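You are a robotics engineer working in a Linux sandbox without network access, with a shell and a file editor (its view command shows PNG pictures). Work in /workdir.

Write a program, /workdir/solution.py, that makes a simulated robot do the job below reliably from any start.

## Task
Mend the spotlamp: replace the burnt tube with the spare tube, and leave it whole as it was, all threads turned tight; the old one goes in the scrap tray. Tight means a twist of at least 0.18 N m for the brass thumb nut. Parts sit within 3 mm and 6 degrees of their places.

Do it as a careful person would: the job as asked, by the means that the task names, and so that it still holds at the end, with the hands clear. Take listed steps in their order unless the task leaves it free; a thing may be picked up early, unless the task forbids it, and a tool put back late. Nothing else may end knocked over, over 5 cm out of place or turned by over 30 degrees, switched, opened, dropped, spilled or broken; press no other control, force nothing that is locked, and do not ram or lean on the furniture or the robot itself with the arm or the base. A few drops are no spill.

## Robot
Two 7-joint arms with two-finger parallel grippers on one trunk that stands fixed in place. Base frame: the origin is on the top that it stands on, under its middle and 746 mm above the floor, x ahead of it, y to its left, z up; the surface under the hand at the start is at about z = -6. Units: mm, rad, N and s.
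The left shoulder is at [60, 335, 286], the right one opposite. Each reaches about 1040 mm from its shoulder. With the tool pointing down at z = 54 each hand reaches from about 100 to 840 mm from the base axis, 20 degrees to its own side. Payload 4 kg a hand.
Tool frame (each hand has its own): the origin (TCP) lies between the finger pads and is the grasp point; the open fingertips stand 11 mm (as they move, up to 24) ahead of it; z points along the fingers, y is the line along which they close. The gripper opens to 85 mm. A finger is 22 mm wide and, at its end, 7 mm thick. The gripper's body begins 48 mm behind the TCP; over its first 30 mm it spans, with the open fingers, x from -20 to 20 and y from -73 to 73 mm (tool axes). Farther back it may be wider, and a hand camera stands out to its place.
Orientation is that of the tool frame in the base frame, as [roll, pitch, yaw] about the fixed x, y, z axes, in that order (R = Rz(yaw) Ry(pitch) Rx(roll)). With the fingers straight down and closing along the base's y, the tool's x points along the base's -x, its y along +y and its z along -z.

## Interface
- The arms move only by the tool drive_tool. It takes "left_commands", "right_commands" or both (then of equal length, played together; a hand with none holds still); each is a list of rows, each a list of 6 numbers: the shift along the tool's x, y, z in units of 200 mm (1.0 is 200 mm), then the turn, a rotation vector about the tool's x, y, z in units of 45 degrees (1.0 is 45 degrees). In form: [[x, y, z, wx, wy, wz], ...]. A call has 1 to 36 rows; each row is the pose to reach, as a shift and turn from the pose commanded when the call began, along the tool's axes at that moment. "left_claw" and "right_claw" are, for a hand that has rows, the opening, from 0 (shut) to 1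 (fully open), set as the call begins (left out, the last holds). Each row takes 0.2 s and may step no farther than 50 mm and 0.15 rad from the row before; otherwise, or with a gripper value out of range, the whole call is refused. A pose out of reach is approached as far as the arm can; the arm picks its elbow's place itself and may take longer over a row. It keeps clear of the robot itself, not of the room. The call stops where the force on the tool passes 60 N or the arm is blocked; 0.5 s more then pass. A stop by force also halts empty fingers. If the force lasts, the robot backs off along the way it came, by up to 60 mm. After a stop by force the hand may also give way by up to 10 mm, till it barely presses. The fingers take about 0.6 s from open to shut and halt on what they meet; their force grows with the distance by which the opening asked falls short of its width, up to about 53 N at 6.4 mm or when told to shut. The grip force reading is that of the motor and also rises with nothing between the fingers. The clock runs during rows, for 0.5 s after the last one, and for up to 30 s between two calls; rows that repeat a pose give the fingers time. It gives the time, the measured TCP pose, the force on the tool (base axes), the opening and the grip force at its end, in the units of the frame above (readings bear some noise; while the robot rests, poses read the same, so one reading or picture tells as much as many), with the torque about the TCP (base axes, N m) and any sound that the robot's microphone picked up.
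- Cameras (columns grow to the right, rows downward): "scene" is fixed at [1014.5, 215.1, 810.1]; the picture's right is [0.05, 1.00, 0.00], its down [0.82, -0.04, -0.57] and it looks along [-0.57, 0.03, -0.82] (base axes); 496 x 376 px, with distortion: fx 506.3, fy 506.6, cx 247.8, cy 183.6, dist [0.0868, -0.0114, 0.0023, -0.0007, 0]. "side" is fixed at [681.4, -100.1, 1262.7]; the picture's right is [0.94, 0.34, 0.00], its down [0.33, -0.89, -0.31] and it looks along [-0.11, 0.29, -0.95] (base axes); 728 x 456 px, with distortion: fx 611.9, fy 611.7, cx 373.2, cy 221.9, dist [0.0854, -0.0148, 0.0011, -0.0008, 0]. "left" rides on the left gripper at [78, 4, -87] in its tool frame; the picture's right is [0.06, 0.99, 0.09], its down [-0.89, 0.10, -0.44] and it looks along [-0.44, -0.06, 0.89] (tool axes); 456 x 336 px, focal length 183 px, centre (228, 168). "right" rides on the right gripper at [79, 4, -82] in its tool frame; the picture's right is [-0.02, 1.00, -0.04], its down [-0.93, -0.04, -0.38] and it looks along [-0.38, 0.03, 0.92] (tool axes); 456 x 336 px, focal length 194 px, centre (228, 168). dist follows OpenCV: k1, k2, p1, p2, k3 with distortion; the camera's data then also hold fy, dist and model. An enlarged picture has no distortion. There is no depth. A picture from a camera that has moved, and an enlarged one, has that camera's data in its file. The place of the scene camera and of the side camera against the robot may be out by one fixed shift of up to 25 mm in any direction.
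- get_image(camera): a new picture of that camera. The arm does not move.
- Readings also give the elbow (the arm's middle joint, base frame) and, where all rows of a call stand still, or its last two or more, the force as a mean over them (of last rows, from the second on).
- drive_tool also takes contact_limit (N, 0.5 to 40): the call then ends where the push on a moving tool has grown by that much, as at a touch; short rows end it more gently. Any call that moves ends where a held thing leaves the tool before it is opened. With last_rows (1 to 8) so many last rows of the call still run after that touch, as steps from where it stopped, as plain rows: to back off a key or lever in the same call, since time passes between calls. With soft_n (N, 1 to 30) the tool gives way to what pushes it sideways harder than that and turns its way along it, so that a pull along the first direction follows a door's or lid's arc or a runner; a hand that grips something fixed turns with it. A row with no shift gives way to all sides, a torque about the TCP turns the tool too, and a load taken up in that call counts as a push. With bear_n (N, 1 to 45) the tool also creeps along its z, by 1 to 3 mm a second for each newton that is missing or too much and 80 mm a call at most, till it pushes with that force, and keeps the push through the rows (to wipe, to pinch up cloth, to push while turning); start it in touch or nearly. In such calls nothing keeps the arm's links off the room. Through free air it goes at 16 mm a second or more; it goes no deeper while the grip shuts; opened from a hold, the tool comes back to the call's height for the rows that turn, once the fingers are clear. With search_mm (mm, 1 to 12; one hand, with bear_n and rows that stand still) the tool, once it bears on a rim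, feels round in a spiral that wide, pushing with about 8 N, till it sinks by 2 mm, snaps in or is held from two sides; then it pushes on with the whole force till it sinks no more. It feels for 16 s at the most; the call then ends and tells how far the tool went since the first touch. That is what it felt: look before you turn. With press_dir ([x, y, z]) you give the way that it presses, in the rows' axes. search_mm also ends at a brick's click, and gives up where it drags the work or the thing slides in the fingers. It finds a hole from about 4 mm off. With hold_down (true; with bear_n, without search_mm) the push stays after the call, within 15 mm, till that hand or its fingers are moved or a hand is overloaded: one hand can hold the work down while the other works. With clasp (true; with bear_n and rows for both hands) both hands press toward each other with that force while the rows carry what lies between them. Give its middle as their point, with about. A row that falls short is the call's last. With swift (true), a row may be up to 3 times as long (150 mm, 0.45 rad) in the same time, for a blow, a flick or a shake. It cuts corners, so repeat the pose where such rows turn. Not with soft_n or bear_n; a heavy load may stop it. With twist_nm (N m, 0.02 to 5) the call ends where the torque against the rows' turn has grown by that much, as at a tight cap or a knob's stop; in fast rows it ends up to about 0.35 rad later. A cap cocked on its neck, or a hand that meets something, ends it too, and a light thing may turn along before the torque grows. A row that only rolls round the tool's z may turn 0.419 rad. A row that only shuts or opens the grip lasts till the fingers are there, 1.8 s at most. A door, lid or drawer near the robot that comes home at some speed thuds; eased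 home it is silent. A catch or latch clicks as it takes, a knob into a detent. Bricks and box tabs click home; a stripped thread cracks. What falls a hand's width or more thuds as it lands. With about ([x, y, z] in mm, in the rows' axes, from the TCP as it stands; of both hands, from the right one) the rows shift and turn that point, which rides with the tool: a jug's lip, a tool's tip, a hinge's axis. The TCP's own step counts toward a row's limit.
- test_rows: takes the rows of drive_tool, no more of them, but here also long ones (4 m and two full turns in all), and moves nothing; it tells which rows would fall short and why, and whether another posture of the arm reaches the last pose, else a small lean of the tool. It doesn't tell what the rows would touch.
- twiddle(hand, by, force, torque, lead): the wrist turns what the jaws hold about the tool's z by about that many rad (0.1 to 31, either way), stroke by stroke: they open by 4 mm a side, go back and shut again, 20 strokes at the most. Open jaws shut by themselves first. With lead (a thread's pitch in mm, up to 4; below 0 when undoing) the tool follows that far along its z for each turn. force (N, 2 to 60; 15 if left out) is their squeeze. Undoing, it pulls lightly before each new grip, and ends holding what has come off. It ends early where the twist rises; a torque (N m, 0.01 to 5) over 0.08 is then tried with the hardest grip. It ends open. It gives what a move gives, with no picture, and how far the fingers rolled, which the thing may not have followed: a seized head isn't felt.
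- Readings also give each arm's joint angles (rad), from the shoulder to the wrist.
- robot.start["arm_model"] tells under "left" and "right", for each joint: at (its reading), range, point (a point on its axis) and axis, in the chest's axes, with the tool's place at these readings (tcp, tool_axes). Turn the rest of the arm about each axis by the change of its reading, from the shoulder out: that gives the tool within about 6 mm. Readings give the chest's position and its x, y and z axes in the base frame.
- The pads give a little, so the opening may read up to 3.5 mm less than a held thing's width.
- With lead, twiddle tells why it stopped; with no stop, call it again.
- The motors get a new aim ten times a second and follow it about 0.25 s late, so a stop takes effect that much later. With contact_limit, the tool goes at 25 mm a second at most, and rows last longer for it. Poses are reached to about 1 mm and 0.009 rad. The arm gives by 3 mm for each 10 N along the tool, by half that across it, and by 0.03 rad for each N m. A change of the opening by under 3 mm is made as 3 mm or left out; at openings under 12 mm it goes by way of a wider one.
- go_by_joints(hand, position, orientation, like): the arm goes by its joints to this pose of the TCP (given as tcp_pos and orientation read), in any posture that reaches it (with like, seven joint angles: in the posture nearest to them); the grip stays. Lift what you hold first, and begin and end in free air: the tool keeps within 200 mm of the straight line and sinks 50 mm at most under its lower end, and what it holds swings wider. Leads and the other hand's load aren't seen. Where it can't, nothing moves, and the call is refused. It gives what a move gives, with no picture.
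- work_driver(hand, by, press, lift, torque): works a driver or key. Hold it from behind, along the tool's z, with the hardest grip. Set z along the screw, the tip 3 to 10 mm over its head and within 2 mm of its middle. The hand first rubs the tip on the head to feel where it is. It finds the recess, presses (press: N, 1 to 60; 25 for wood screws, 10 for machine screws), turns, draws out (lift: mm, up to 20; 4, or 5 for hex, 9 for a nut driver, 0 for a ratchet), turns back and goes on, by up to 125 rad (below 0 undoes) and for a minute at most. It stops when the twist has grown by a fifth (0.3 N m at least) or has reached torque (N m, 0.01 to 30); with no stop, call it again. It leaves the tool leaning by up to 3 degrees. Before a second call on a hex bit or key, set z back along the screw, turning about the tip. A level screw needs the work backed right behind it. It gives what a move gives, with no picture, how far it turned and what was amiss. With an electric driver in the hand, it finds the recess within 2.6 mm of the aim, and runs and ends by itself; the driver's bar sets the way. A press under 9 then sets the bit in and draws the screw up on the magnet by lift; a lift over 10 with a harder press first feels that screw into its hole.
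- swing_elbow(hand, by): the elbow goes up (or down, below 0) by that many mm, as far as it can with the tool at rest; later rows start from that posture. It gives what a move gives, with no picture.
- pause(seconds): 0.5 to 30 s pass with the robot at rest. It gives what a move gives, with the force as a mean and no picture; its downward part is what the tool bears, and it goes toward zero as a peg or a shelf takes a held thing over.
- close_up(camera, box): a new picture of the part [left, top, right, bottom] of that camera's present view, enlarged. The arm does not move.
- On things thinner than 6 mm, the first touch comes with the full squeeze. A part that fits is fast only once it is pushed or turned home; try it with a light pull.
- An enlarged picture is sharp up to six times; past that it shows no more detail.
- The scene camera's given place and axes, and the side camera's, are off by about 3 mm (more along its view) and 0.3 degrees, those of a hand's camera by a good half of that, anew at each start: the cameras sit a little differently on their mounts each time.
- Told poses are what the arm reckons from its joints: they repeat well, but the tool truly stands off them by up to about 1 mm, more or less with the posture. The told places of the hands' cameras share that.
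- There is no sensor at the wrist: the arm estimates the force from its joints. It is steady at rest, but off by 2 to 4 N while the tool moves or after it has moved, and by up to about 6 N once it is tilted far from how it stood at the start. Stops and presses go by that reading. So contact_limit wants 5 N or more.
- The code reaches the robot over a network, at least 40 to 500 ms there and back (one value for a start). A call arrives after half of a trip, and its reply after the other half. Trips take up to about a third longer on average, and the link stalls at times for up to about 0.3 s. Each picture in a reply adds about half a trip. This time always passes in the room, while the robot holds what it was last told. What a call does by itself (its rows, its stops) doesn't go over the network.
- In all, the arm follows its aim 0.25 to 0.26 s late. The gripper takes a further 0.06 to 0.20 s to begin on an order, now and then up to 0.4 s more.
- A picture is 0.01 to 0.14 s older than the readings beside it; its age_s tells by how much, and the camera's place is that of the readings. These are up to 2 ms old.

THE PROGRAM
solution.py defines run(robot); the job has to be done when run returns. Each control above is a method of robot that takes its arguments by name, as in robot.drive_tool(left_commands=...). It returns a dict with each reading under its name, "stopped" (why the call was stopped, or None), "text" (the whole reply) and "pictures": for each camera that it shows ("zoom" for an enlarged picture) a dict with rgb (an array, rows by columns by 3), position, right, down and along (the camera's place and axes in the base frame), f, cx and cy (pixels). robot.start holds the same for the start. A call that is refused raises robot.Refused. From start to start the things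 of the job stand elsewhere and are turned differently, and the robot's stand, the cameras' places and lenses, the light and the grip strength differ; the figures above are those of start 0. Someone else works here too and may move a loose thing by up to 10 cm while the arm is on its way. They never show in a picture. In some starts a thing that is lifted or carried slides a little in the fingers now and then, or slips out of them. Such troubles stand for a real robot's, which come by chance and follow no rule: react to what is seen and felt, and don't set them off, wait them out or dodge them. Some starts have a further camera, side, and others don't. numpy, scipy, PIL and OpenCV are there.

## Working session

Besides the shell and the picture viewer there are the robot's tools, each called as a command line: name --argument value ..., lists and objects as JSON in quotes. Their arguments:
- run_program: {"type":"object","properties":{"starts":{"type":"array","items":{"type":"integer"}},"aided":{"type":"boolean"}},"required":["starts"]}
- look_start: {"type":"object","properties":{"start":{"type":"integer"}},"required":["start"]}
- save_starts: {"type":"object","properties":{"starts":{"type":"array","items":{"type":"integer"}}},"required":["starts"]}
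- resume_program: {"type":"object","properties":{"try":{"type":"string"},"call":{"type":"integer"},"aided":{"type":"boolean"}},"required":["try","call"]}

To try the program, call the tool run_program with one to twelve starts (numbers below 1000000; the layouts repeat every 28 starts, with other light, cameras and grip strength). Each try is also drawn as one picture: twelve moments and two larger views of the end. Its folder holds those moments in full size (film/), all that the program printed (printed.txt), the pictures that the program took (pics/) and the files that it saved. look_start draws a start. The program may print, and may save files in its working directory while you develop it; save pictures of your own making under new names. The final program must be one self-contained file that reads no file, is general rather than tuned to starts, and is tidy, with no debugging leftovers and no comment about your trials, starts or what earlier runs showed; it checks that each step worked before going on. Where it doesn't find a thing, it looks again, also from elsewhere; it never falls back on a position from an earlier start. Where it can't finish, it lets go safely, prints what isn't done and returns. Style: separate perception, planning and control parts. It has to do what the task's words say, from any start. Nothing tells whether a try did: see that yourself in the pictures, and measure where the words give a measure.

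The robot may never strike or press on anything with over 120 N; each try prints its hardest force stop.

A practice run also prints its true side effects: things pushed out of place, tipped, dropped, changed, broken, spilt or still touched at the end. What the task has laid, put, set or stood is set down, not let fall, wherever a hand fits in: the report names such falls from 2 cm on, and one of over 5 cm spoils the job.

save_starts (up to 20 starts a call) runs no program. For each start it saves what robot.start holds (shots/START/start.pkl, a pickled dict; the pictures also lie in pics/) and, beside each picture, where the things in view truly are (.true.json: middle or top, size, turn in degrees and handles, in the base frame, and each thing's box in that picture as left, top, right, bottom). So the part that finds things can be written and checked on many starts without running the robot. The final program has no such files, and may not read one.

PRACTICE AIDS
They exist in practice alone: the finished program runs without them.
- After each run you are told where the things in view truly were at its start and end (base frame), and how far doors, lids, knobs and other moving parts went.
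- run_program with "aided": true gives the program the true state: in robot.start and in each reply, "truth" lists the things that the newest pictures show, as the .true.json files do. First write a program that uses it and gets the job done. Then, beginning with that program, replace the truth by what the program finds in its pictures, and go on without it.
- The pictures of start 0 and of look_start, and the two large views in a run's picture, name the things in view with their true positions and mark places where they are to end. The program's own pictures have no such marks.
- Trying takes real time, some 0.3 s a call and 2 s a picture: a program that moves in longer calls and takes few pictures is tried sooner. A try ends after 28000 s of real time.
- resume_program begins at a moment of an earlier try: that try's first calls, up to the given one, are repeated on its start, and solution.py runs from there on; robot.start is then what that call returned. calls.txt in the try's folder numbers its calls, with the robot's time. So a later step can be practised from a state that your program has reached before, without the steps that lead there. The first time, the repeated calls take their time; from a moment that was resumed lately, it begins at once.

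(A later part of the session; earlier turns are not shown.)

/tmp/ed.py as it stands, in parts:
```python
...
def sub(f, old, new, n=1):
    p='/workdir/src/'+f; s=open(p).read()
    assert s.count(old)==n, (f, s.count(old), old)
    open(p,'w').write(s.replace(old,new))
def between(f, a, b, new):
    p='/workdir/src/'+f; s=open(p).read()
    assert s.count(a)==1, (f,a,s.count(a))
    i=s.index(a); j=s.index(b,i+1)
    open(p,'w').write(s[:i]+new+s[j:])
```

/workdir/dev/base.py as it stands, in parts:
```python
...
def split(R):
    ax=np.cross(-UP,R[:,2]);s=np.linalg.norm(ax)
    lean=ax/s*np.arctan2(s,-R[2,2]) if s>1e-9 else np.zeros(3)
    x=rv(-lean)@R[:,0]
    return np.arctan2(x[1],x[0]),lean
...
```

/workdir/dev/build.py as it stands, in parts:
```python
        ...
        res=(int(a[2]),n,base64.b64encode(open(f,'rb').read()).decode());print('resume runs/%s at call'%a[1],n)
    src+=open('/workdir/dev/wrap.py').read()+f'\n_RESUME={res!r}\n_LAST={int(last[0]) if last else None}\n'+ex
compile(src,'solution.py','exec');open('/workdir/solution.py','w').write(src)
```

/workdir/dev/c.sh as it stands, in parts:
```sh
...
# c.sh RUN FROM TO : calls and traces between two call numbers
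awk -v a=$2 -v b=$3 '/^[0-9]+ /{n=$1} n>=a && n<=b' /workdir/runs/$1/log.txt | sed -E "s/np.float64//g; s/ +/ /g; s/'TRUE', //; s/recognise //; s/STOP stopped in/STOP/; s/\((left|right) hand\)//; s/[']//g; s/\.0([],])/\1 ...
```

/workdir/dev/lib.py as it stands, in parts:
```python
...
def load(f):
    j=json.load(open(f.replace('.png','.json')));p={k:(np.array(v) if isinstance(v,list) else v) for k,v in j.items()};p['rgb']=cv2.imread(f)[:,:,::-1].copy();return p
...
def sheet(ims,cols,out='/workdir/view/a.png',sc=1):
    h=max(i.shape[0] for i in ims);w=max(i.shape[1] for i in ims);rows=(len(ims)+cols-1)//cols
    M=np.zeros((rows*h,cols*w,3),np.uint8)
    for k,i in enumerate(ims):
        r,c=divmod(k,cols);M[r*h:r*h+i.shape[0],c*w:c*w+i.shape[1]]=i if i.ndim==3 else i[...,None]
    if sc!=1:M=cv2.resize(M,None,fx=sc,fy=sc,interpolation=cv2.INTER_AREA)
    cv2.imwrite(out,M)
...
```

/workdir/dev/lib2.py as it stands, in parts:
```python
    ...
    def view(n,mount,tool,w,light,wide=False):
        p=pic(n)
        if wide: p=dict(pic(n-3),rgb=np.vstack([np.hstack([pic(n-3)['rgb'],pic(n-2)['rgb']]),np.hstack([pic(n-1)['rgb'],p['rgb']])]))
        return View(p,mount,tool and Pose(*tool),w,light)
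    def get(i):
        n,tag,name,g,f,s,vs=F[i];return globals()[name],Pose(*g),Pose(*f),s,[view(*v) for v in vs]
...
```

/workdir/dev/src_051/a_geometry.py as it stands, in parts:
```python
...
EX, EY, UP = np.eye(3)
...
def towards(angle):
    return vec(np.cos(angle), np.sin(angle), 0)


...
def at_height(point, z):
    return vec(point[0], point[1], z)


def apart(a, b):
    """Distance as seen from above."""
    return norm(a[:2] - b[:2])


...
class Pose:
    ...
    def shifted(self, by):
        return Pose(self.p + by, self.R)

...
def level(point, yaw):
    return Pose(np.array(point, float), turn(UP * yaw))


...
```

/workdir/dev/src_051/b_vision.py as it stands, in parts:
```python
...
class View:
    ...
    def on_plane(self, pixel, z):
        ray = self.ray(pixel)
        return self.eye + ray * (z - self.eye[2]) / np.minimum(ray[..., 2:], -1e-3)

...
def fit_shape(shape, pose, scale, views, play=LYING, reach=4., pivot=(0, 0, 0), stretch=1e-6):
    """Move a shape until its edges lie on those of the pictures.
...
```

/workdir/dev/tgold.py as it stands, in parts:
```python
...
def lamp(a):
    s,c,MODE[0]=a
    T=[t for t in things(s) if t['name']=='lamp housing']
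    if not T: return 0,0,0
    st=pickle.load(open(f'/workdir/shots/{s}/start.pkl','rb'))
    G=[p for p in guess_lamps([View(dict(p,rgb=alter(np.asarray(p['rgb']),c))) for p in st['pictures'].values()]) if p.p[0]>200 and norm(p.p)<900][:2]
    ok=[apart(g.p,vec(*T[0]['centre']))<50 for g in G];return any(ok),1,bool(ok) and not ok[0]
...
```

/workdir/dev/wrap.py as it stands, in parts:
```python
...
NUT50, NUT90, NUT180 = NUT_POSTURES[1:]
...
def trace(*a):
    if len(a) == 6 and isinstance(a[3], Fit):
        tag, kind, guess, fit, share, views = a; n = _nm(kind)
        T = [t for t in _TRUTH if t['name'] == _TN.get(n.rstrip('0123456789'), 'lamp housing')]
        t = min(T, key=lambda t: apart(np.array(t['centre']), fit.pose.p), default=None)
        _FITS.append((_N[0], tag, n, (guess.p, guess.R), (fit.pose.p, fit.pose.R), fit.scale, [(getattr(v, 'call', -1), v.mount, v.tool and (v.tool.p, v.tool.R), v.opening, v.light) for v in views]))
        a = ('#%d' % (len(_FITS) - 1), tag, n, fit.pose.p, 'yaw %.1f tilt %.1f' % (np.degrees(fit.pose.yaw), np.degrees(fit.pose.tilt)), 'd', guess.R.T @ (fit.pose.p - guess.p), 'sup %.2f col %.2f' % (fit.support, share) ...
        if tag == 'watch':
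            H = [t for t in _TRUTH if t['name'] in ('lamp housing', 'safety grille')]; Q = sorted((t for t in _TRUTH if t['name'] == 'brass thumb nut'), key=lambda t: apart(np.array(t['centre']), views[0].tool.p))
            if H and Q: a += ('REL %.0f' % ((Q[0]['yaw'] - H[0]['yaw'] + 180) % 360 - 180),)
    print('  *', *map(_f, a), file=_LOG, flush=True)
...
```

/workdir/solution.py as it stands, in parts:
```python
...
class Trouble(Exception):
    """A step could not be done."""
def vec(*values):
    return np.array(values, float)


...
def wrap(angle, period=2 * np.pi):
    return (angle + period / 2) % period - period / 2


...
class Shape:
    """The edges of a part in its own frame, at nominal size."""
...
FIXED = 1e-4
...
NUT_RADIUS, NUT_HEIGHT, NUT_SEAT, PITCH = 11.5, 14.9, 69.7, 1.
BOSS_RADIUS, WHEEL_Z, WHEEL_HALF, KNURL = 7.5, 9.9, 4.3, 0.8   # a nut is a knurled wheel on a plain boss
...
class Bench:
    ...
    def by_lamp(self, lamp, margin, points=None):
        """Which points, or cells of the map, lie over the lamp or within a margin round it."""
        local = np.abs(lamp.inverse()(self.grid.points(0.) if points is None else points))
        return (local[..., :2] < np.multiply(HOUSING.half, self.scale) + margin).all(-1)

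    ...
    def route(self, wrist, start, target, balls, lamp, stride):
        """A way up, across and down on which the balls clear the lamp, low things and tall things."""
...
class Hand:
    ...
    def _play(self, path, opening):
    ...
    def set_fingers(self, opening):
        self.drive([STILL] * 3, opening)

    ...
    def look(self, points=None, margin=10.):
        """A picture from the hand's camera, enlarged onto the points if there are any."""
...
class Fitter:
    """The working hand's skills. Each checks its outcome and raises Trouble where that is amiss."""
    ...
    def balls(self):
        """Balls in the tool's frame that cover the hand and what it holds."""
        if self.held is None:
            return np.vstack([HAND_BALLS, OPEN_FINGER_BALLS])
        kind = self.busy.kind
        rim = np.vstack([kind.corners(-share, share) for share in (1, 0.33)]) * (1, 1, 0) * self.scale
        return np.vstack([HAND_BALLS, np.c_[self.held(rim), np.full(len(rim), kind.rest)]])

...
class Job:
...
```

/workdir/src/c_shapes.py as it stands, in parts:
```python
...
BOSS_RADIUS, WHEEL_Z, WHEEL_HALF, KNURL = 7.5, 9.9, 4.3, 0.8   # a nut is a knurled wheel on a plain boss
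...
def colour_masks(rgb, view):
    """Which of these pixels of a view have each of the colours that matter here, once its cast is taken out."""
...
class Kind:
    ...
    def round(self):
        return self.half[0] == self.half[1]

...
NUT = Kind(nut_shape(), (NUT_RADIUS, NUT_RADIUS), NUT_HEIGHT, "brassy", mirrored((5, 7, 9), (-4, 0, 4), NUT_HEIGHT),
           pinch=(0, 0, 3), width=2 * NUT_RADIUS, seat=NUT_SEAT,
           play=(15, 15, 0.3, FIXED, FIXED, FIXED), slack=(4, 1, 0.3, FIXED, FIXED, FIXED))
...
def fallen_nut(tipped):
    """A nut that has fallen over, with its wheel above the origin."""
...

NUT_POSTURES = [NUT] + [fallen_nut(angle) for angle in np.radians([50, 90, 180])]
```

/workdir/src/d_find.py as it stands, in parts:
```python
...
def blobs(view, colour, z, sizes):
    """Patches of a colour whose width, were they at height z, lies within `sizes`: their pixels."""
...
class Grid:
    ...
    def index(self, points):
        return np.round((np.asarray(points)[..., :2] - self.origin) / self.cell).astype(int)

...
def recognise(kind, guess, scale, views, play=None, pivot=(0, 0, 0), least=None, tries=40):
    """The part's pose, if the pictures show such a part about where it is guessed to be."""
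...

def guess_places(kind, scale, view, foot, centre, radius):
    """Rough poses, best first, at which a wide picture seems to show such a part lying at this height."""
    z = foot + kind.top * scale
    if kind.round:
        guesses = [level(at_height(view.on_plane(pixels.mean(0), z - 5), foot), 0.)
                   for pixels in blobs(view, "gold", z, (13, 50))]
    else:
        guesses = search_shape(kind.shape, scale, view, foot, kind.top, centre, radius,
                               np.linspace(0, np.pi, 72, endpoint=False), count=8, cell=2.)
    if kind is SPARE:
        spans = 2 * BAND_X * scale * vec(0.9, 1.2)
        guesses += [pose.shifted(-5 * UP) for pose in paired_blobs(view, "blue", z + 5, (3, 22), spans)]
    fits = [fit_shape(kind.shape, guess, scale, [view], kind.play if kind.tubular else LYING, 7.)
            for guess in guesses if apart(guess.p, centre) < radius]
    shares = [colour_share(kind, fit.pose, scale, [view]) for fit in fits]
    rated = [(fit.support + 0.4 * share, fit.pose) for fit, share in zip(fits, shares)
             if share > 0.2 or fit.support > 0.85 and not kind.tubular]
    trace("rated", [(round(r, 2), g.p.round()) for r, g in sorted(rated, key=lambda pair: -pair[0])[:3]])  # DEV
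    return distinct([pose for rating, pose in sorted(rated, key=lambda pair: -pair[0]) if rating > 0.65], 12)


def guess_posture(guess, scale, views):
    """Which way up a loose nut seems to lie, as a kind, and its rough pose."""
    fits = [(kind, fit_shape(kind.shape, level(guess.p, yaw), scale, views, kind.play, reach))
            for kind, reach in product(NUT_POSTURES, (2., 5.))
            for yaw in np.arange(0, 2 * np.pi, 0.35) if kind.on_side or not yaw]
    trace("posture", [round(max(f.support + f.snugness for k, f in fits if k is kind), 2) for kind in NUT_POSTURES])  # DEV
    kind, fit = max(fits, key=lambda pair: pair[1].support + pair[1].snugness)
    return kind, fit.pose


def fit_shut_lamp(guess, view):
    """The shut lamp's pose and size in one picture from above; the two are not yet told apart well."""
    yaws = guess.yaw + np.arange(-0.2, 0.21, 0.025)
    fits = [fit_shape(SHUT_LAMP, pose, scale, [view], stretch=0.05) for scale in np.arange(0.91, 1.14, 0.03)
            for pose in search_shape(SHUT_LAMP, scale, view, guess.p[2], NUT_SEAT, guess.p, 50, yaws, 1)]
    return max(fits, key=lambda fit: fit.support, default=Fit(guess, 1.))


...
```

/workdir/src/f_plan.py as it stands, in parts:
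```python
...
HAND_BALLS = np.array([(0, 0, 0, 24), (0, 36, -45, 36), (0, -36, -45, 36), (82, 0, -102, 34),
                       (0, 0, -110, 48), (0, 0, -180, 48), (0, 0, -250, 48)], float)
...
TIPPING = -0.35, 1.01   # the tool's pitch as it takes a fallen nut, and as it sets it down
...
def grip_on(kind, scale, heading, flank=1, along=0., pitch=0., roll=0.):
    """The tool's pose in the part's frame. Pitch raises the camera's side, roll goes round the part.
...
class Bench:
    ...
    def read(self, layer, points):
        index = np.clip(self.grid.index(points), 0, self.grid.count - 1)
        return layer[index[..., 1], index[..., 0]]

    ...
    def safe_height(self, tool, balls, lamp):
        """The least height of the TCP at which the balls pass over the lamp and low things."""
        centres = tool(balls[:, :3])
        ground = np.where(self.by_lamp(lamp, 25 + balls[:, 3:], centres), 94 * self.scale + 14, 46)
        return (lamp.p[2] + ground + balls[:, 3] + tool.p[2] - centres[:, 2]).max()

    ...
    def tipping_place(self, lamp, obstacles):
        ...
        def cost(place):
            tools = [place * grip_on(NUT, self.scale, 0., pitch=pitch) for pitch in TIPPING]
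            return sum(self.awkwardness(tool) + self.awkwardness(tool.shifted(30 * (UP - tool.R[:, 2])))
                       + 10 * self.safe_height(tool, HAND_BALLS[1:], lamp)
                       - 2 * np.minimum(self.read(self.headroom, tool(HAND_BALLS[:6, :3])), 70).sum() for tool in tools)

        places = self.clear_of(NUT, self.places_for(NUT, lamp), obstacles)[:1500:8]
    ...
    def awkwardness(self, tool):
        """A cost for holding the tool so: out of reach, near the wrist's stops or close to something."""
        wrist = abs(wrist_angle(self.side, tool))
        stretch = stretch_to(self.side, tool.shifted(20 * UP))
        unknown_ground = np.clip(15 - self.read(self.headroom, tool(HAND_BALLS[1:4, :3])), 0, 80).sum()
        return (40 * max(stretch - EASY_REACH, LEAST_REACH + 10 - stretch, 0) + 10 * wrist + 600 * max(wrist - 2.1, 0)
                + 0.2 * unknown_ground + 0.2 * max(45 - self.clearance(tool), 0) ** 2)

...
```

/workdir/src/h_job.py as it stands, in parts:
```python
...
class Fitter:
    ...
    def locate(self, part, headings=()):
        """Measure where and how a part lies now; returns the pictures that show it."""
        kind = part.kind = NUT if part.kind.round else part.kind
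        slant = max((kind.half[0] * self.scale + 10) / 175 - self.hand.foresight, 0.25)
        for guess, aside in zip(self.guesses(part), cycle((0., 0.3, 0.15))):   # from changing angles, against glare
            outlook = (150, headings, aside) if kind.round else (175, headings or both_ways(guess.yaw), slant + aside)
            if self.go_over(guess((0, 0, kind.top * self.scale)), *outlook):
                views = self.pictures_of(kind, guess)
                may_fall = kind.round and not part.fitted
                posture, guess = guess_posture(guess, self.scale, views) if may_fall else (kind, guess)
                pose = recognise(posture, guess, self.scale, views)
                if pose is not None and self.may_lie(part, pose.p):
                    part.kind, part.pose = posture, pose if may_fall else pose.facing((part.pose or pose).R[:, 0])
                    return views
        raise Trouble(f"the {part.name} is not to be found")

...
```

View /workdir/view/a.png

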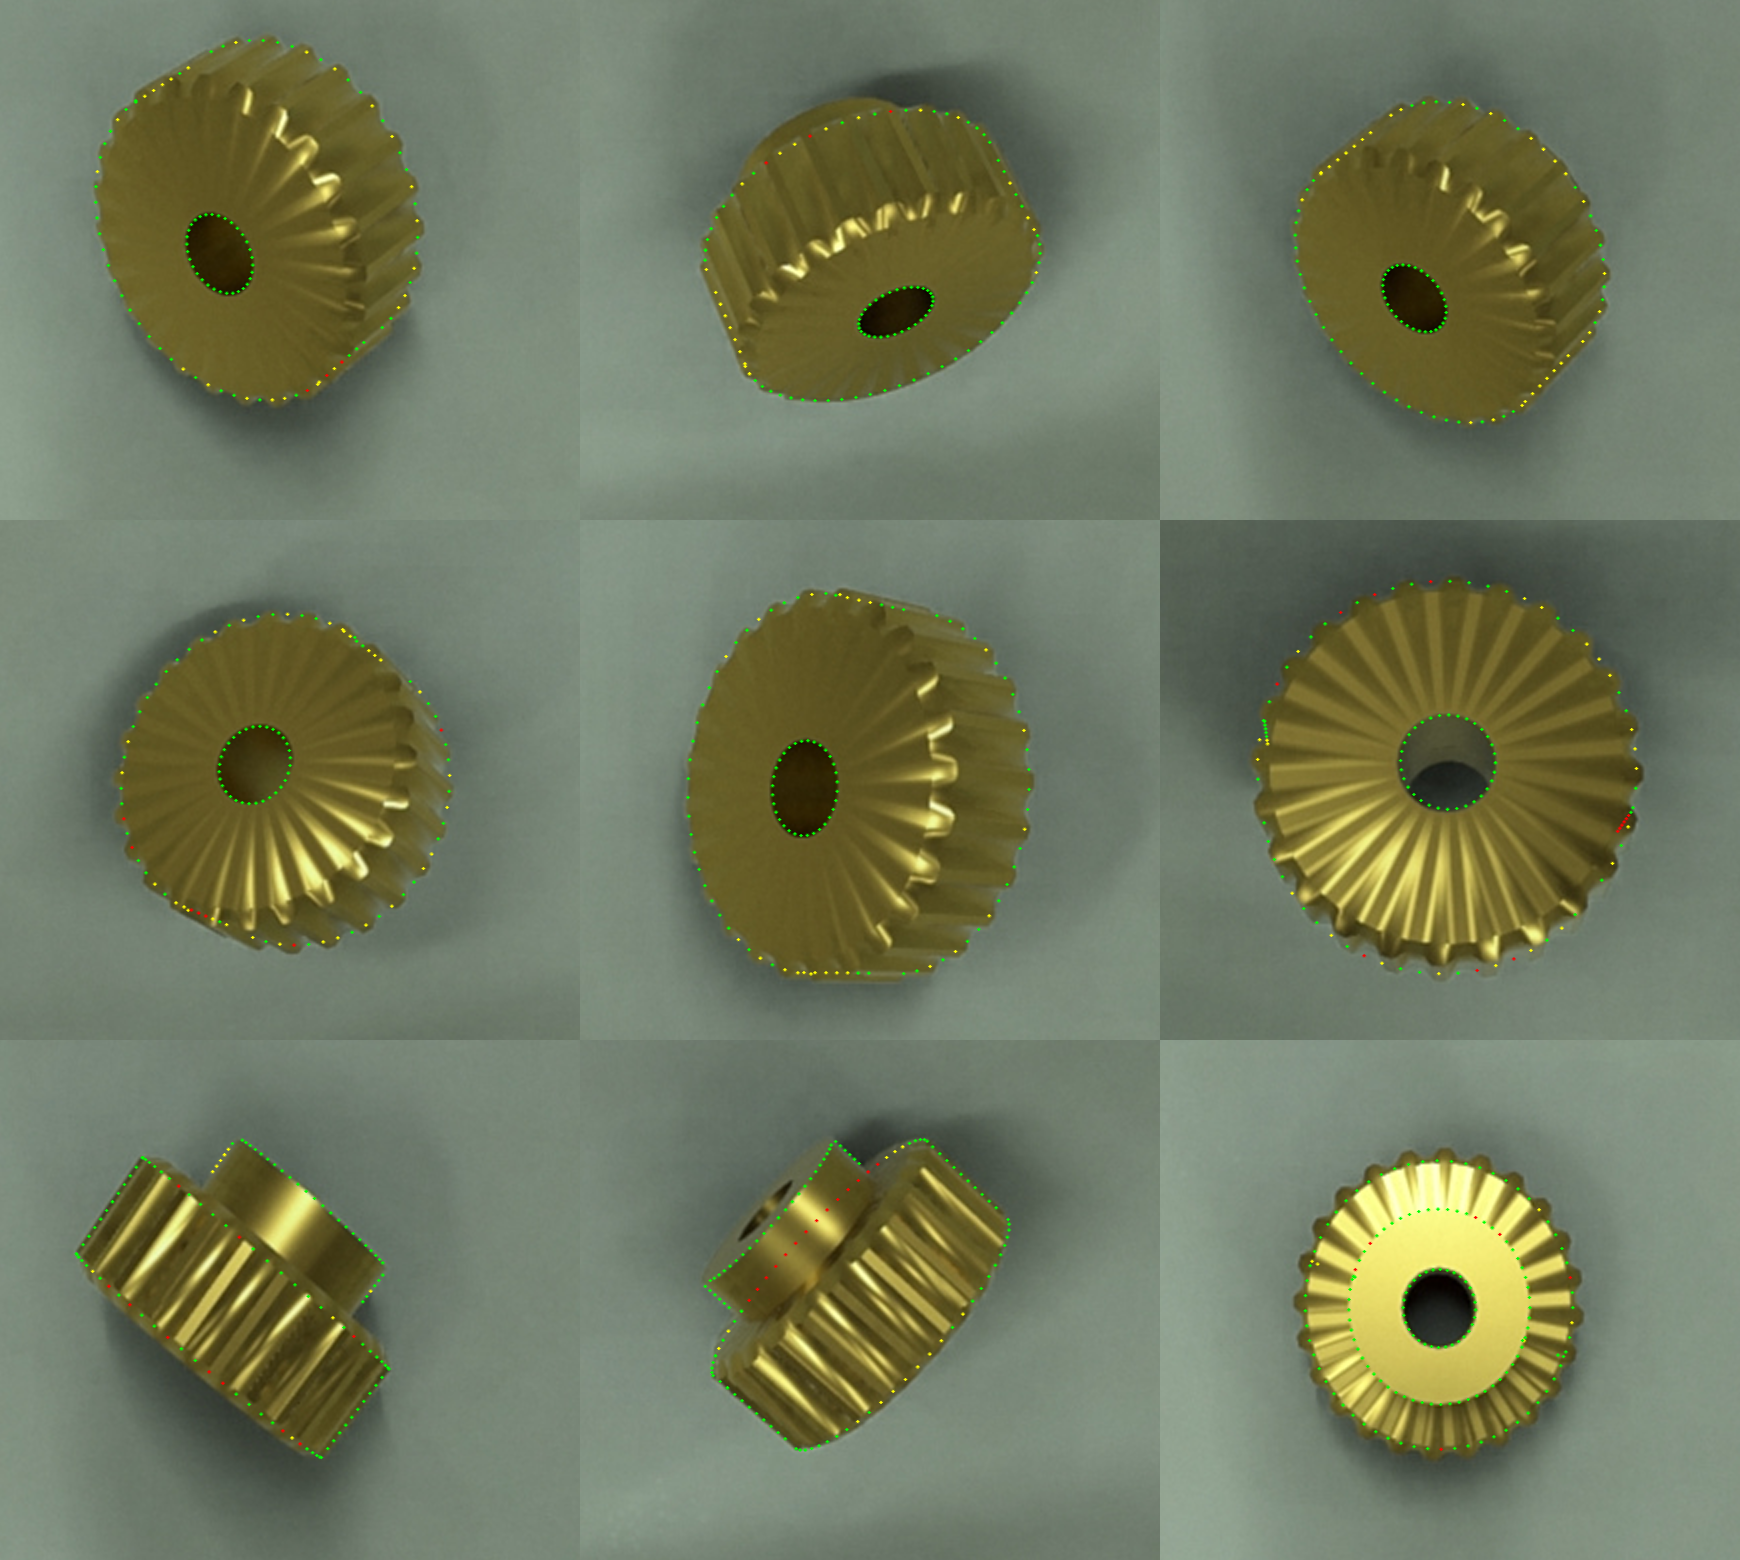

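```bash
cd /workdir && cat > /tmp/e.py <<'E'
exec(open('/workdir/dev/ed.py').read())
sub('c_shapes.py','np.radians([50, 90, 180])]','np.radians([42, 90, 180])]   # leaning, lying, inverted')
sub('d_find.py','''def guess_places(kind, scale, view, foot, centre, radius):''','''def brass_spots(view, foot):
    """Rough poses of the nuts that a picture seems to show, if they lie at this height."""
    z = foot + WHEEL_Z
    return [level(at_height(view.on_plane(pixels.mean(0), z), foot), 0.) for pixels in blobs(view, "gold", z, (13, 50))]


def guess_places(kind, scale, view, foot, centre, radius):''')
sub('d_find.py','''        guesses = [level(at_height(view.on_plane(pixels.mean(0), z - 5), foot), 0.)
                   for pixels in blobs(view, "gold", z, (13, 50))]
''','''        guesses = brass_spots(view, foot)
''')
between('d_find.py','def guess_posture','def fit_shut_lamp','''def recognise_loose_nut(guess, scale, views):
    """Which way up a nut lies near a guess, as a kind, and its pose if the pictures show it clearly."""
    def rating(kind, fit):   # an inverted nut has all the edges of an upright one, and more
        return fit.support + fit.snugness + (0. if kind.on_side else 0.1 + 0.1 * kind.tipped)

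    spots = [guess] + [spot for spot in brass_spots(views[0], guess.p[2]) if apart(spot.p, guess.p) < 12]
    fits = [(kind, fit_shape(kind.shape, level(spot.p, yaw), scale, views, kind.play, reach))
            for kind, spot, reach in product(NUT_POSTURES, spots, (2., 5.))
            for yaw in (np.arange(0, 2 * np.pi, 0.35) if kind.on_side else [0.])]
    trace("posture", np.array([max(rating(k, f) for k, f in fits if k is kind) for kind in NUT_POSTURES]))  # DEV
    kind, fit = max(fits, key=lambda pair: rating(*pair))
    return kind, recognise(kind, fit.pose, scale, views) if rating(kind, fit) > 1.2 else None


''')
sub('h_job.py','''                posture, guess = guess_posture(guess, self.scale, views) if may_fall else (kind, guess)
                pose = recognise(posture, guess, self.scale, views)
''','''                posture, pose = (recognise_loose_nut(guess, self.scale, views) if may_fall
                                 else (kind, recognise(kind, guess, self.scale, views)))
''')
sub('f_plan.py','''            tools = [place * grip_on(NUT, self.scale, 0., pitch=pitch) for pitch in TIPPING]
            return sum(self.awkwardness(tool) + self.awkwardness(tool.shifted(30 * (UP - tool.R[:, 2])))
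                       + 10 * self.safe_height(tool, HAND_BALLS[1:], lamp)
                       - 2 * np.minimum(self.read(self.headroom, tool(HAND_BALLS[:6, :3])), 70).sum() for tool in tools)
''','''            total = 0.3 * apart(place.p, lamp.p)
            for tool in (place * grip_on(NUT, self.scale, 0., pitch=pitch) for pitch in TIPPING):
                total += self.awkwardness(tool) + self.awkwardness(tool.shifted(30 * (UP - tool.R[:, 2])))
                total += 10 * self.safe_height(tool, HAND_BALLS[1:], lamp)
                total -= np.minimum(self.read(self.headroom, tool(HAND_BALLS[:5, :3])), 70).sum()
            return total
''')
E
python3 /tmp/e.py; sed -i 's/NUT50/NUT42/' dev/wrap.py
cat > dev/tpost.py <<'E'
exec(open('/workdir/dev/lib2.py').read())
NUT50=NUT42=NUT_POSTURES[1];NUT90, NUT180 = NUT_POSTURES[2:]
from multiprocessing import Pool
import os,re
def one(r):
    out=[];S=[];rng=np.random.default_rng(1)
    def tr(*a):
        if a[0]=='posture':S.append(a[1])
    globals()['trace']=tr
    try:F,P,get,view=fits(r)
    except Exception: return []
    T={int(m[1]):int(m[2]) for m in re.finditer(r"#(\d+) recognise NUT.*'TRUE', \[.*?\], \S+, (\d+),",open(f'/workdir/runs/{r}/log.txt').read())}
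    for i,f in enumerate(F):
        if f[2].startswith('NUT') and f[4][0][2]<20 and f[6][0][3]>80:
            k,g,p,s,V=get(i)
            if recognise(k,p,s,V) is None: continue
            for gg in (g,p.shifted(towards(rng.uniform(0,7))*rng.uniform(3,14))):
                kind,pose=recognise_loose_nut(gg,s,V);t=int(np.argmin([abs(T.get(i,0)-a) for a in (0,42,90,180)]))
                out.append((r,i,t,S[-1],S[-1][t]-np.delete(S[-1],t).max(),apart(gg.p,p.p),pose and apart(pose.p,p.p)))
    return out
R=[f.split('/')[-2] for f in sorted(glob.glob('/workdir/runs/*/fits.pkl')) if int(f.split('/')[-2][:3]) not in (42,43,44,45)][-50:]
with Pool(2) as p: A=sum(p.map(one,R,1),[])
pickle.dump(A,open('/tmp/A.pkl','wb'))
print(len(A),'rejected',[(a[2],round(a[5],1)) for a in A if a[6] is None])
A=[a for a in A if a[6] is not None];A.sort(key=lambda a:a[4])
for a in A[:22]: print(*a[:4],'%.2f %.1f %.1f'%a[4:])
E
OMP_NUM_THREADS=1 timeout 1500 python3 dev/tpost.py 2>&1 | sed 's/np.float64//g'
```

```text
450 rejected [(0, (13.5)), (0, (13.4)), (0, (13.5)), (0, (13.4)), (0, (13.5)), (0, (13.4)), (0, (13.5)), (0, (13.4)), (0, (13.5)), (0, (13.4)), (0, (13.5)), (0, (13.4)), (0, (13.5)), (0, (13.4)), (0, (13.5)), (0, (13.4)), (0, (13.5)), (0, (13.4)), (0, (13.5)), (0, (13.4)), (0, (13.5)), (0, (13.4)), (0, (13.5)), (0, (13.4)), (0, (13.5)), (0, (13.4)), (0, (13.5)), (0, (13.4)), (0, (13.5)), (0, (13.4)), (0, (13.5)), (0, (13.4)), (0, (13.5)), (0, (13.4)), (0, (13.5)), (0, (13.4)), (0, (13.5)), (0, (13.4)), (0, (13.5)), (0, (13.4)), (0, (13.5)), (0, (13.4)), (0, (13.5)), (0, (13.4)), (0, (13.5)), (0, (13.4)), (2, (5.5)), (0, (13.4)), (0, (9.0)), (0, (7.7)), (2, (7.5)), (2, (5.3)), (2, (3.3)), (2, (7.6)), (2, (8.9)), (0, (13.5)), (0, (13.4)), (0, (13.5)), (0, (13.4)), (0, (13.5)),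 (0, (13.4)), (0, (13.5)), (0, (13.4)), (0, (13.5)), (0, (13.4)), (0, (13.5)), (0, (13.4)), (0, (13.5)), (0, (13.4)), (0, (13.5)), (0, (13.4)), (0, (13.5)), (0, (13.4)), (0, (13.5)), (0, (13.4)), (0, (13.5)), (0, (13.4)), (0, (13.5)), (0, (13.4)), (0, (13.5)), (0, (13.4)), (0, (13.5)), (0, (13.4)), (0, (5.2)), (0, (7.7)), (2, (13.8)), (2, (11.0)), (3, (13.7)), (3, (13.1)), (2, (12.4)), (0, (13.5)), (0, (13.4)), (2, (13.8)), (3, (13.7)), (3, (13.1)), (0, (12.4)), (0, (13.5)), (0, (13.4)), (1, (11.7)), (2, (13.8)), (2, (11.0)), (3, (13.7)), (3, (13.1)), (2, (12.4)), (0, (13.5)), (0, (13.4)), (0, (10.5)), (2, (13.8)), (2, (11.0)), (3, (13.7)), (3, (13.1)), (2, (12.4)), (0, (13.5)), (0, (13.4)), (0, (6.6)), (0, (7.7)), (2, (13.8)), (2, (11.0)), (3, (13.7)), (3, (13.1)), (2, (12.4)), (0, (13.5)), (0, (13.4)), (0, (11.7)), (2, (13.8)), (3, (13.7)), (3, (11.5)), (3, (13.1))]
038_start75 129 2 [1.08 1.05 1.22 1.35] -0.13 8.2 13.9
038_start75 40 2 [1.12 1.1  1.31 1.36] -0.05 13.5 1.2
052_start5 17 0 [1.66 1.08 1.15 1.6 ] 0.06 0.0 0.0
052_start22 30 2 [1.14 0.99 1.4  1.32] 0.08 0.2 0.0
052_start19 35 2 [1.11 1.   1.42 1.33] 0.09 0.2 0.1
052_start0 29 2 [0.96 0.95 1.42 1.31] 0.11 0.0 0.0
052_start5 14 0 [1.6  0.96 1.1  1.49] 0.11 0.0 0.0
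038_start82 102 0 [1.54 0.99 1.14 1.41] 0.13 2.5 0.0
036_start69 87 0 [1.52 1.01 1.12 1.39] 0.14 1.0 0.2
052_start10 47 0 [1.48 1.14 1.23 1.33] 0.15 0.0 0.0
052_start10 34 2 [0.95 0.97 1.45 1.3 ] 0.15 0.0 0.0
038_start61 62 0 [1.57 1.07 1.14 1.42] 0.16 2.1 0.0
052_start10 33 2 [1.11 1.02 1.56 1.4 ] 0.16 5.9 0.1
052_start19 29 0 [1.73 1.17 1.2  1.55] 0.17 0.0 0.0
037_start82 55 0 [1.56 1.03 1.17 1.38] 0.18 2.5 0.1
052_start10 35 2 [0.99 0.92 1.43 1.25] 0.18 0.0 0.2
052_start22 28 2 [0.97 0.9  1.44 1.26] 0.18 0.2 0.1
052_start10 34 2 [0.89 0.94 1.45 1.27] 0.18 6.1 0.0
052_start0 28 2 [0.94 1.04 1.47 1.28] 0.18 0.2 0.0
052_start19 28 0 [1.75 1.1  1.19 1.57] 0.18 0.0 0.0
037_start82 65 0 [1.66 1.08 1.16 1.48] 0.18 3.2 0.0
037_start69 73 0 [1.53 1.06 1.12 1.35] 0.18 3.6 0.1
```

```bash
cd /workdir && cat > /tmp/t.py <<'E'
exec(open('/workdir/dev/lib2.py').read())
NUT50=NUT42=NUT_POSTURES[1];NUT90, NUT180 = NUT_POSTURES[2:]
A=pickle.load(open('/tmp/A.pkl','rb'))
for t in range(4):
    B=[a for a in A if a[2]==t and a[6] is not None]
    D=np.array([a[3][t]-a[3] for a in B]);print(t,len(B),'min margin',D.min(0),'5%',np.percentile(D,5,axis=0),'own',np.min([a[3][t] for a in B]))
ims=[];seen=set()
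for r,i in [a[:2] for a in A if a[6] is None and a[5]<10]+[('038_start75',129),('052_start5',17),('052_start0',33),('052_start0',36)]:
    if (r,i) in seen: continue
    seen.add((r,i));print(r,i)
    F,P,get,view=fits(r);k,g,p,s,V=get(i);v=V[0];im=v.rgb[:,:,::-1].copy();M=colour_masks(v.rgb,v)
    ims+=[im,np.dstack([M['brassy']*120,M['gold']*255,M['gold']*255]).astype(np.uint8)]
sheet(ims,6,sc=.65)
E
python3 /tmp/t.py
```

```text
0 192 min margin [0.   0.26 0.25 0.06] 5% [0.   0.36 0.36 0.18] own 1.3969209486426832
1 11 min margin [0.57 0.   0.37 0.36] 5% [0.58 0.   0.38 0.36] own 1.4193349081124635
2 60 min margin [ 0.14  0.17  0.   -0.13] 5% [0.31 0.42 0.   0.09] own 1.2199414173706091
3 59 min margin [0.19 0.67 0.62 0.  ] 5% [0.26 0.76 0.72 0.  ] own 1.6893924807478937
038_start75 40
038_start75 112
038_start75 129
038_start75 132
038_start75 135
052_start0 19
052_start22 19
052_start5 17
052_start0 33
052_start0 36
```

View /workdir/view/a.png

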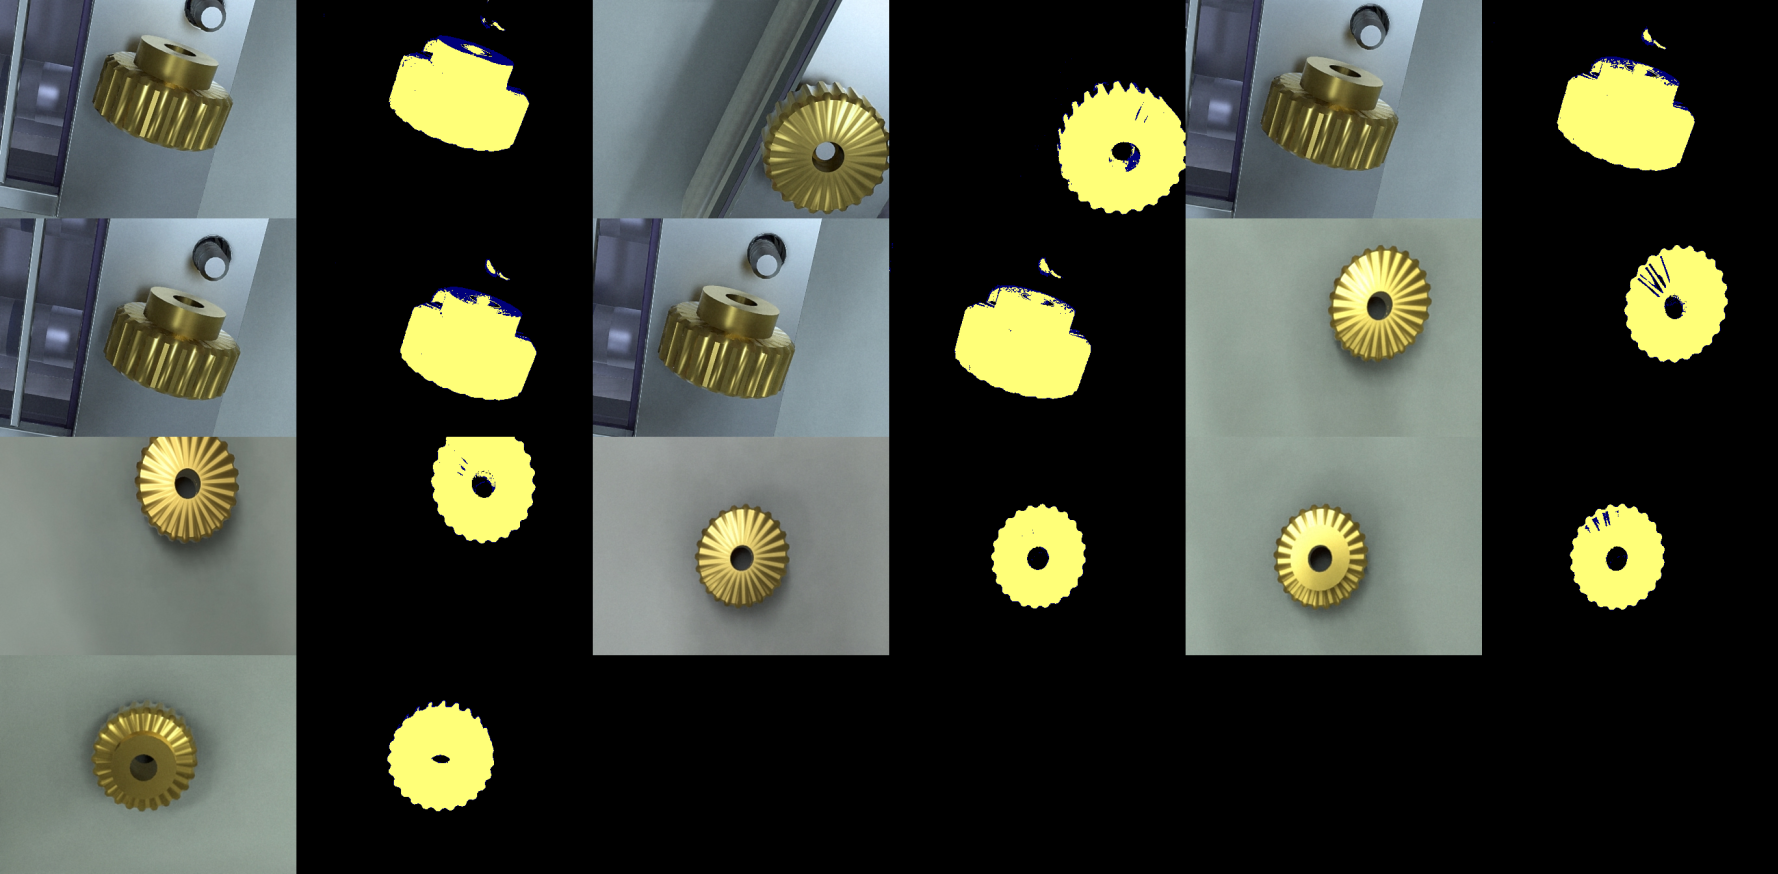

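```bash
cd /workdir && cat > /tmp/e.py <<'E'
exec(open('/workdir/dev/ed.py').read())
sub('d_find.py','def brass_spots(view, foot):','def brass_spots(view, foot, sizes=(13, 50)):')
sub('d_find.py','blobs(view, "gold", z, (13, 50))]','blobs(view, "gold", z, sizes)]')
between('d_find.py','def recognise_loose_nut','def fit_shut_lamp','''def recognise_loose_nut(guess, scale, views):
    """Which way up a nut lies near a guess, as a kind, and its pose if the pictures show it clearly."""
    def rating(kind, fit):   # an inverted nut has all the edges of an upright one, and more
        return fit.support + fit.snugness + (0. if kind.on_side else 0.1 + 0.06 * kind.tipped)

    spots = [spot for spot in brass_spots(views[0], guess.p[2], scale * vec(15, 25)) if apart(spot.p, guess.p) < 15]
    turned = [level(spot.p, yaw) for spot, yaw in product(spots, np.arange(0, 2 * np.pi, 0.2))]
    fits = [(kind, fit_shape(kind.shape, start, scale, views, kind.play, reach))
            for kind, reach in product(NUT_POSTURES, (1.5, 3., 6.))
            for start in (turned if kind.on_side else [guess, *spots])]
    trace("posture", np.array([max([0] + [rating(k, f) for k, f in fits if k is kind]) for kind in NUT_POSTURES]))  # DEV
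    kind, fit = max(fits, key=lambda pair: rating(*pair))
    return kind, recognise(kind, fit.pose, scale, views) if rating(kind, fit) > 1.25 else None


''')
E
python3 /tmp/e.py; sed -i 's/default_rng(1)/default_rng(sum(map(ord,r))+int(r.split("start")[1])*7)/' dev/tpost.py
OMP_NUM_THREADS=1 timeout 1500 python3 dev/tpost.py 2>&1 | sed 's/np.float64//g' | head -12
cat > dev/x_nutdrop.py <<'E'

_all = Job.steps
Job.steps = lambda job: (lambda S: S[:3] + S[11:])(_all(job))
_fly = Fitter.fly; _RNG = []; _COUNT = {}
def _dfly(self, target, opening=None):
    hand, part = self.hand, self.busy
    if not _RNG: _RNG.append(np.random.default_rng(int(self.scale * 1e6)))
    if self.held is None or not part.kind.round or apart(hand.pose.p, target.p) < 60: return _fly(self, target, opening)
    key = (part.name, bool(self.bench.by_lamp(self.lamp, 30, target.p) or target.p[2] > self.table + 110))
    if key in _COUNT: return _fly(self, target, opening)
    _COUNT[key] = 1
    path = self.bench.route(hand.wrist, hand.pose, target, self.balls(), self.lamp, 30)
    n = int(_RNG[0].integers(1, max(2, len(path) - 4)))
    hand._play(path[:n], None); p = hand.pose.p
    hand._play(path[n:n + 4], hand.opening + 9); hand.set_fingers(0)
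    hand.look()
    print('DROP', key, p.round(), [(t['centre'], t['tilt']) for t in _TRUTH if t['name'] == 'brass thumb nut'])
    raise Trouble('x')
Fitter.fly = _dfly
E
python3 dev/build.py dev dev/x_nutdrop.py; grep -c "vec(15, 25)" solution.py
```

```text
450 rejected [(2, (5.5)), (2, (9.9)), (0, (9.0)), (0, (5.3)), (2, (8.2)), (2, (8.6)), (2, (5.3)), (2, (13.2)), (2, (7.6)), (2, (9.3)), (0, (10.5)), (0, (9.5))]
052_start0 35 3 [1.63 0.84 0.98 1.68] 0.06 0.0 0.0
052_start0 35 3 [1.62 0.83 0.97 1.69] 0.07 8.5 0.0
052_start5 36 3 [1.47 0.97 1.04 1.55] 0.08 7.7 0.2
052_start5 36 3 [1.45 0.98 1.06 1.55] 0.10 0.1 0.1
052_start15 38 3 [1.59 0.78 1.   1.74] 0.15 0.0 0.0
052_start22 36 3 [1.52 1.04 1.1  1.68] 0.16 8.9 0.1
052_start15 38 3 [1.58 0.78 0.98 1.74] 0.16 4.2 0.0
052_start0 36 3 [1.47 1.05 1.09 1.63] 0.17 0.1 0.0
052_start5 35 3 [1.63 0.82 1.01 1.8 ] 0.17 0.0 0.1
052_start0 36 3 [1.47 1.06 1.1  1.64] 0.18 6.8 0.1
052_start10 39 3 [1.42 1.03 1.15 1.59] 0.18 12.9 0.0
1
```

```bash
cd /workdir && sed -i 's/0.1 + 0.06 \* kind.tipped/0.1 + 0.08 * kind.tipped/' src/d_find.py && python3 dev/build.py dev dev/x_nutdrop.py && grep -c "0.08 \* kind.tipped" solution.py && cat > dev/tinv.py <<'E'
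exec(open('/workdir/dev/lib2.py').read())
NUT50=NUT42=NUT_POSTURES[1];NUT90, NUT180 = NUT_POSTURES[2:]
A=pickle.load(open('/tmp/A.pkl','rb'))
ring=Shape();ring.ring((0,0,NUT_HEIGHT),BOSS_RADIUS,count=60)
out={0:[],3:[]};last=None
for r,i,t in sorted({a[:3] for a in A if a[2] in (0,3) and a[6] is not None and a[6]<1}):
    if r!=last: F,P,get,view=fits(r);last=r
    k,g,p,s,V=get(i)
    f=fit_shape(ring,p,s,V,(.3,.3,.3,FIXED,FIXED,FIXED),.8);out[t].append((f.support,f.snugness))
for t in out: print(t,len(out[t]),np.percentile(out[t],(0,5,50,95,100),axis=0).T)
E
python3 dev/tinv.py
```

```text
1
0 139 [[0.02 0.05 0.15 0.3  0.37]
 [0.01 0.01 0.04 0.08 0.1 ]]
3 36 [[0.63 0.75 0.87 0.93 0.97]
 [0.46 0.55 0.71 0.78 0.8 ]]
```

```bash
cd /workdir && cat > /tmp/e.py <<'E'
exec(open('/workdir/dev/ed.py').read())
between('d_find.py','def recognise_loose_nut','def fit_shut_lamp','''def recognise_loose_nut(guess, scale, views):
    """Which way up a nut lies near a guess, as a kind, and its pose if the pictures show it clearly."""
    spots = [spot for spot in brass_spots(views[0], guess.p[2], scale * vec(15, 25)) if apart(spot.p, guess.p) < 15]
    turned = [level(spot.p, yaw) for spot, yaw in product(spots, np.arange(0, 2 * np.pi, 0.2))]
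    fits = [(kind, fit_shape(kind.shape, start, scale, views, kind.play, reach))
            for kind, reach in product((NUT, LEANING_NUT, LYING_NUT, INVERTED_NUT), (1.5, 3., 6.))
            for start in (turned if kind.on_side else [guess, *spots])]
    trace("posture", np.array([max([0] + [f.support + f.snugness for k, f in fits if k is kind]) for kind in (NUT, LEANING_NUT, LYING_NUT, INVERTED_NUT)]))  # DEV
    kind, fit = max(fits, key=lambda pair: pair[1].support + pair[1].snugness)
    if not kind.on_side:   # from above, only the edge of the boss tells the other two apart
        boss = Shape()
        boss.ring((0, 0, NUT_HEIGHT), BOSS_RADIUS, count=60)
        kind = INVERTED_NUT if fit_shape(boss, fit.pose, scale, views, NUT.play, 1.5).snugness > 0.3 else NUT
        trace("boss", fit_shape(boss, fit.pose, scale, views, NUT.play, 1.5).snugness)  # DEV
    return kind, recognise(kind, fit.pose, scale, views) if fit.support + fit.snugness > 1.18 else None


''')
between('c_shapes.py','NUT_POSTURES = ','\n','LEANING_NUT, LYING_NUT, INVERTED_NUT = (fallen_nut(angle) for angle in np.radians([42, 90, 180]))')
s=open('/workdir/dev/wrap.py').read()
s=s.replace("NUT42, NUT90, NUT180 = NUT_POSTURES[1:]\n","").replace("n.rstrip('0123456789')","n.split('_')[-1]")
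open('/workdir/dev/wrap.py','w').write(s)
s=open('/workdir/dev/tpost.py').read()
s=s.replace("NUT50=NUT42=NUT_POSTURES[1];NUT90, NUT180 = NUT_POSTURES[2:]","NUT50,NUT90,NUT180=LEANING_NUT,LYING_NUT,INVERTED_NUT")
s=s.replace("if a[0]=='posture':S.append(a[1])","if a[0]=='posture':S.append(a[1]);Bs[0]=-1\n        if a[0]=='boss':Bs[0]=a[1]").replace("out=[];S=[];","out=[];S=[];Bs=[0];")
s=s.replace("f[2].startswith('NUT')","'NUT' in f[2]").replace("pose and apart(pose.p,p.p)))","pose and apart(pose.p,p.p),Bs[0],[NUT,NUT50,NUT90,NUT180].index(kind)))")
s=s[:s.index("for a in A[:22]")]+'''print('wrong',[a for a in A if a[2]!=a[8]])
for t in (0,3): print(t,np.percentile([a[7] for a in A if a[2]==t],(0,5,50,95,100)))
'''
open('/workdir/dev/tpost.py','w').write(s)
E
python3 /tmp/e.py; OMP_NUM_THREADS=1 timeout 570 python3 dev/tpost.py 2>&1 | sed 's/np.float64//g' | head -12;  python3 dev/build.py dev dev/x_nutdrop.py; grep -c INVERTED_NUT solution.py; python3 -c "import solution"
```

```text
450 rejected [(2, (5.5)), (2, (9.9)), (0, (9.0)), (0, (5.3)), (2, (8.2)), (2, (8.6)), (2, (5.3)), (2, (13.2)), (2, (7.6)), (2, (9.3)), (0, (10.5)), (0, (9.5))]
wrong []
0 [0.01 0.02 0.07 0.11 0.15]
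3 [0.46 0.55 0.71 0.79 0.82]
4
```

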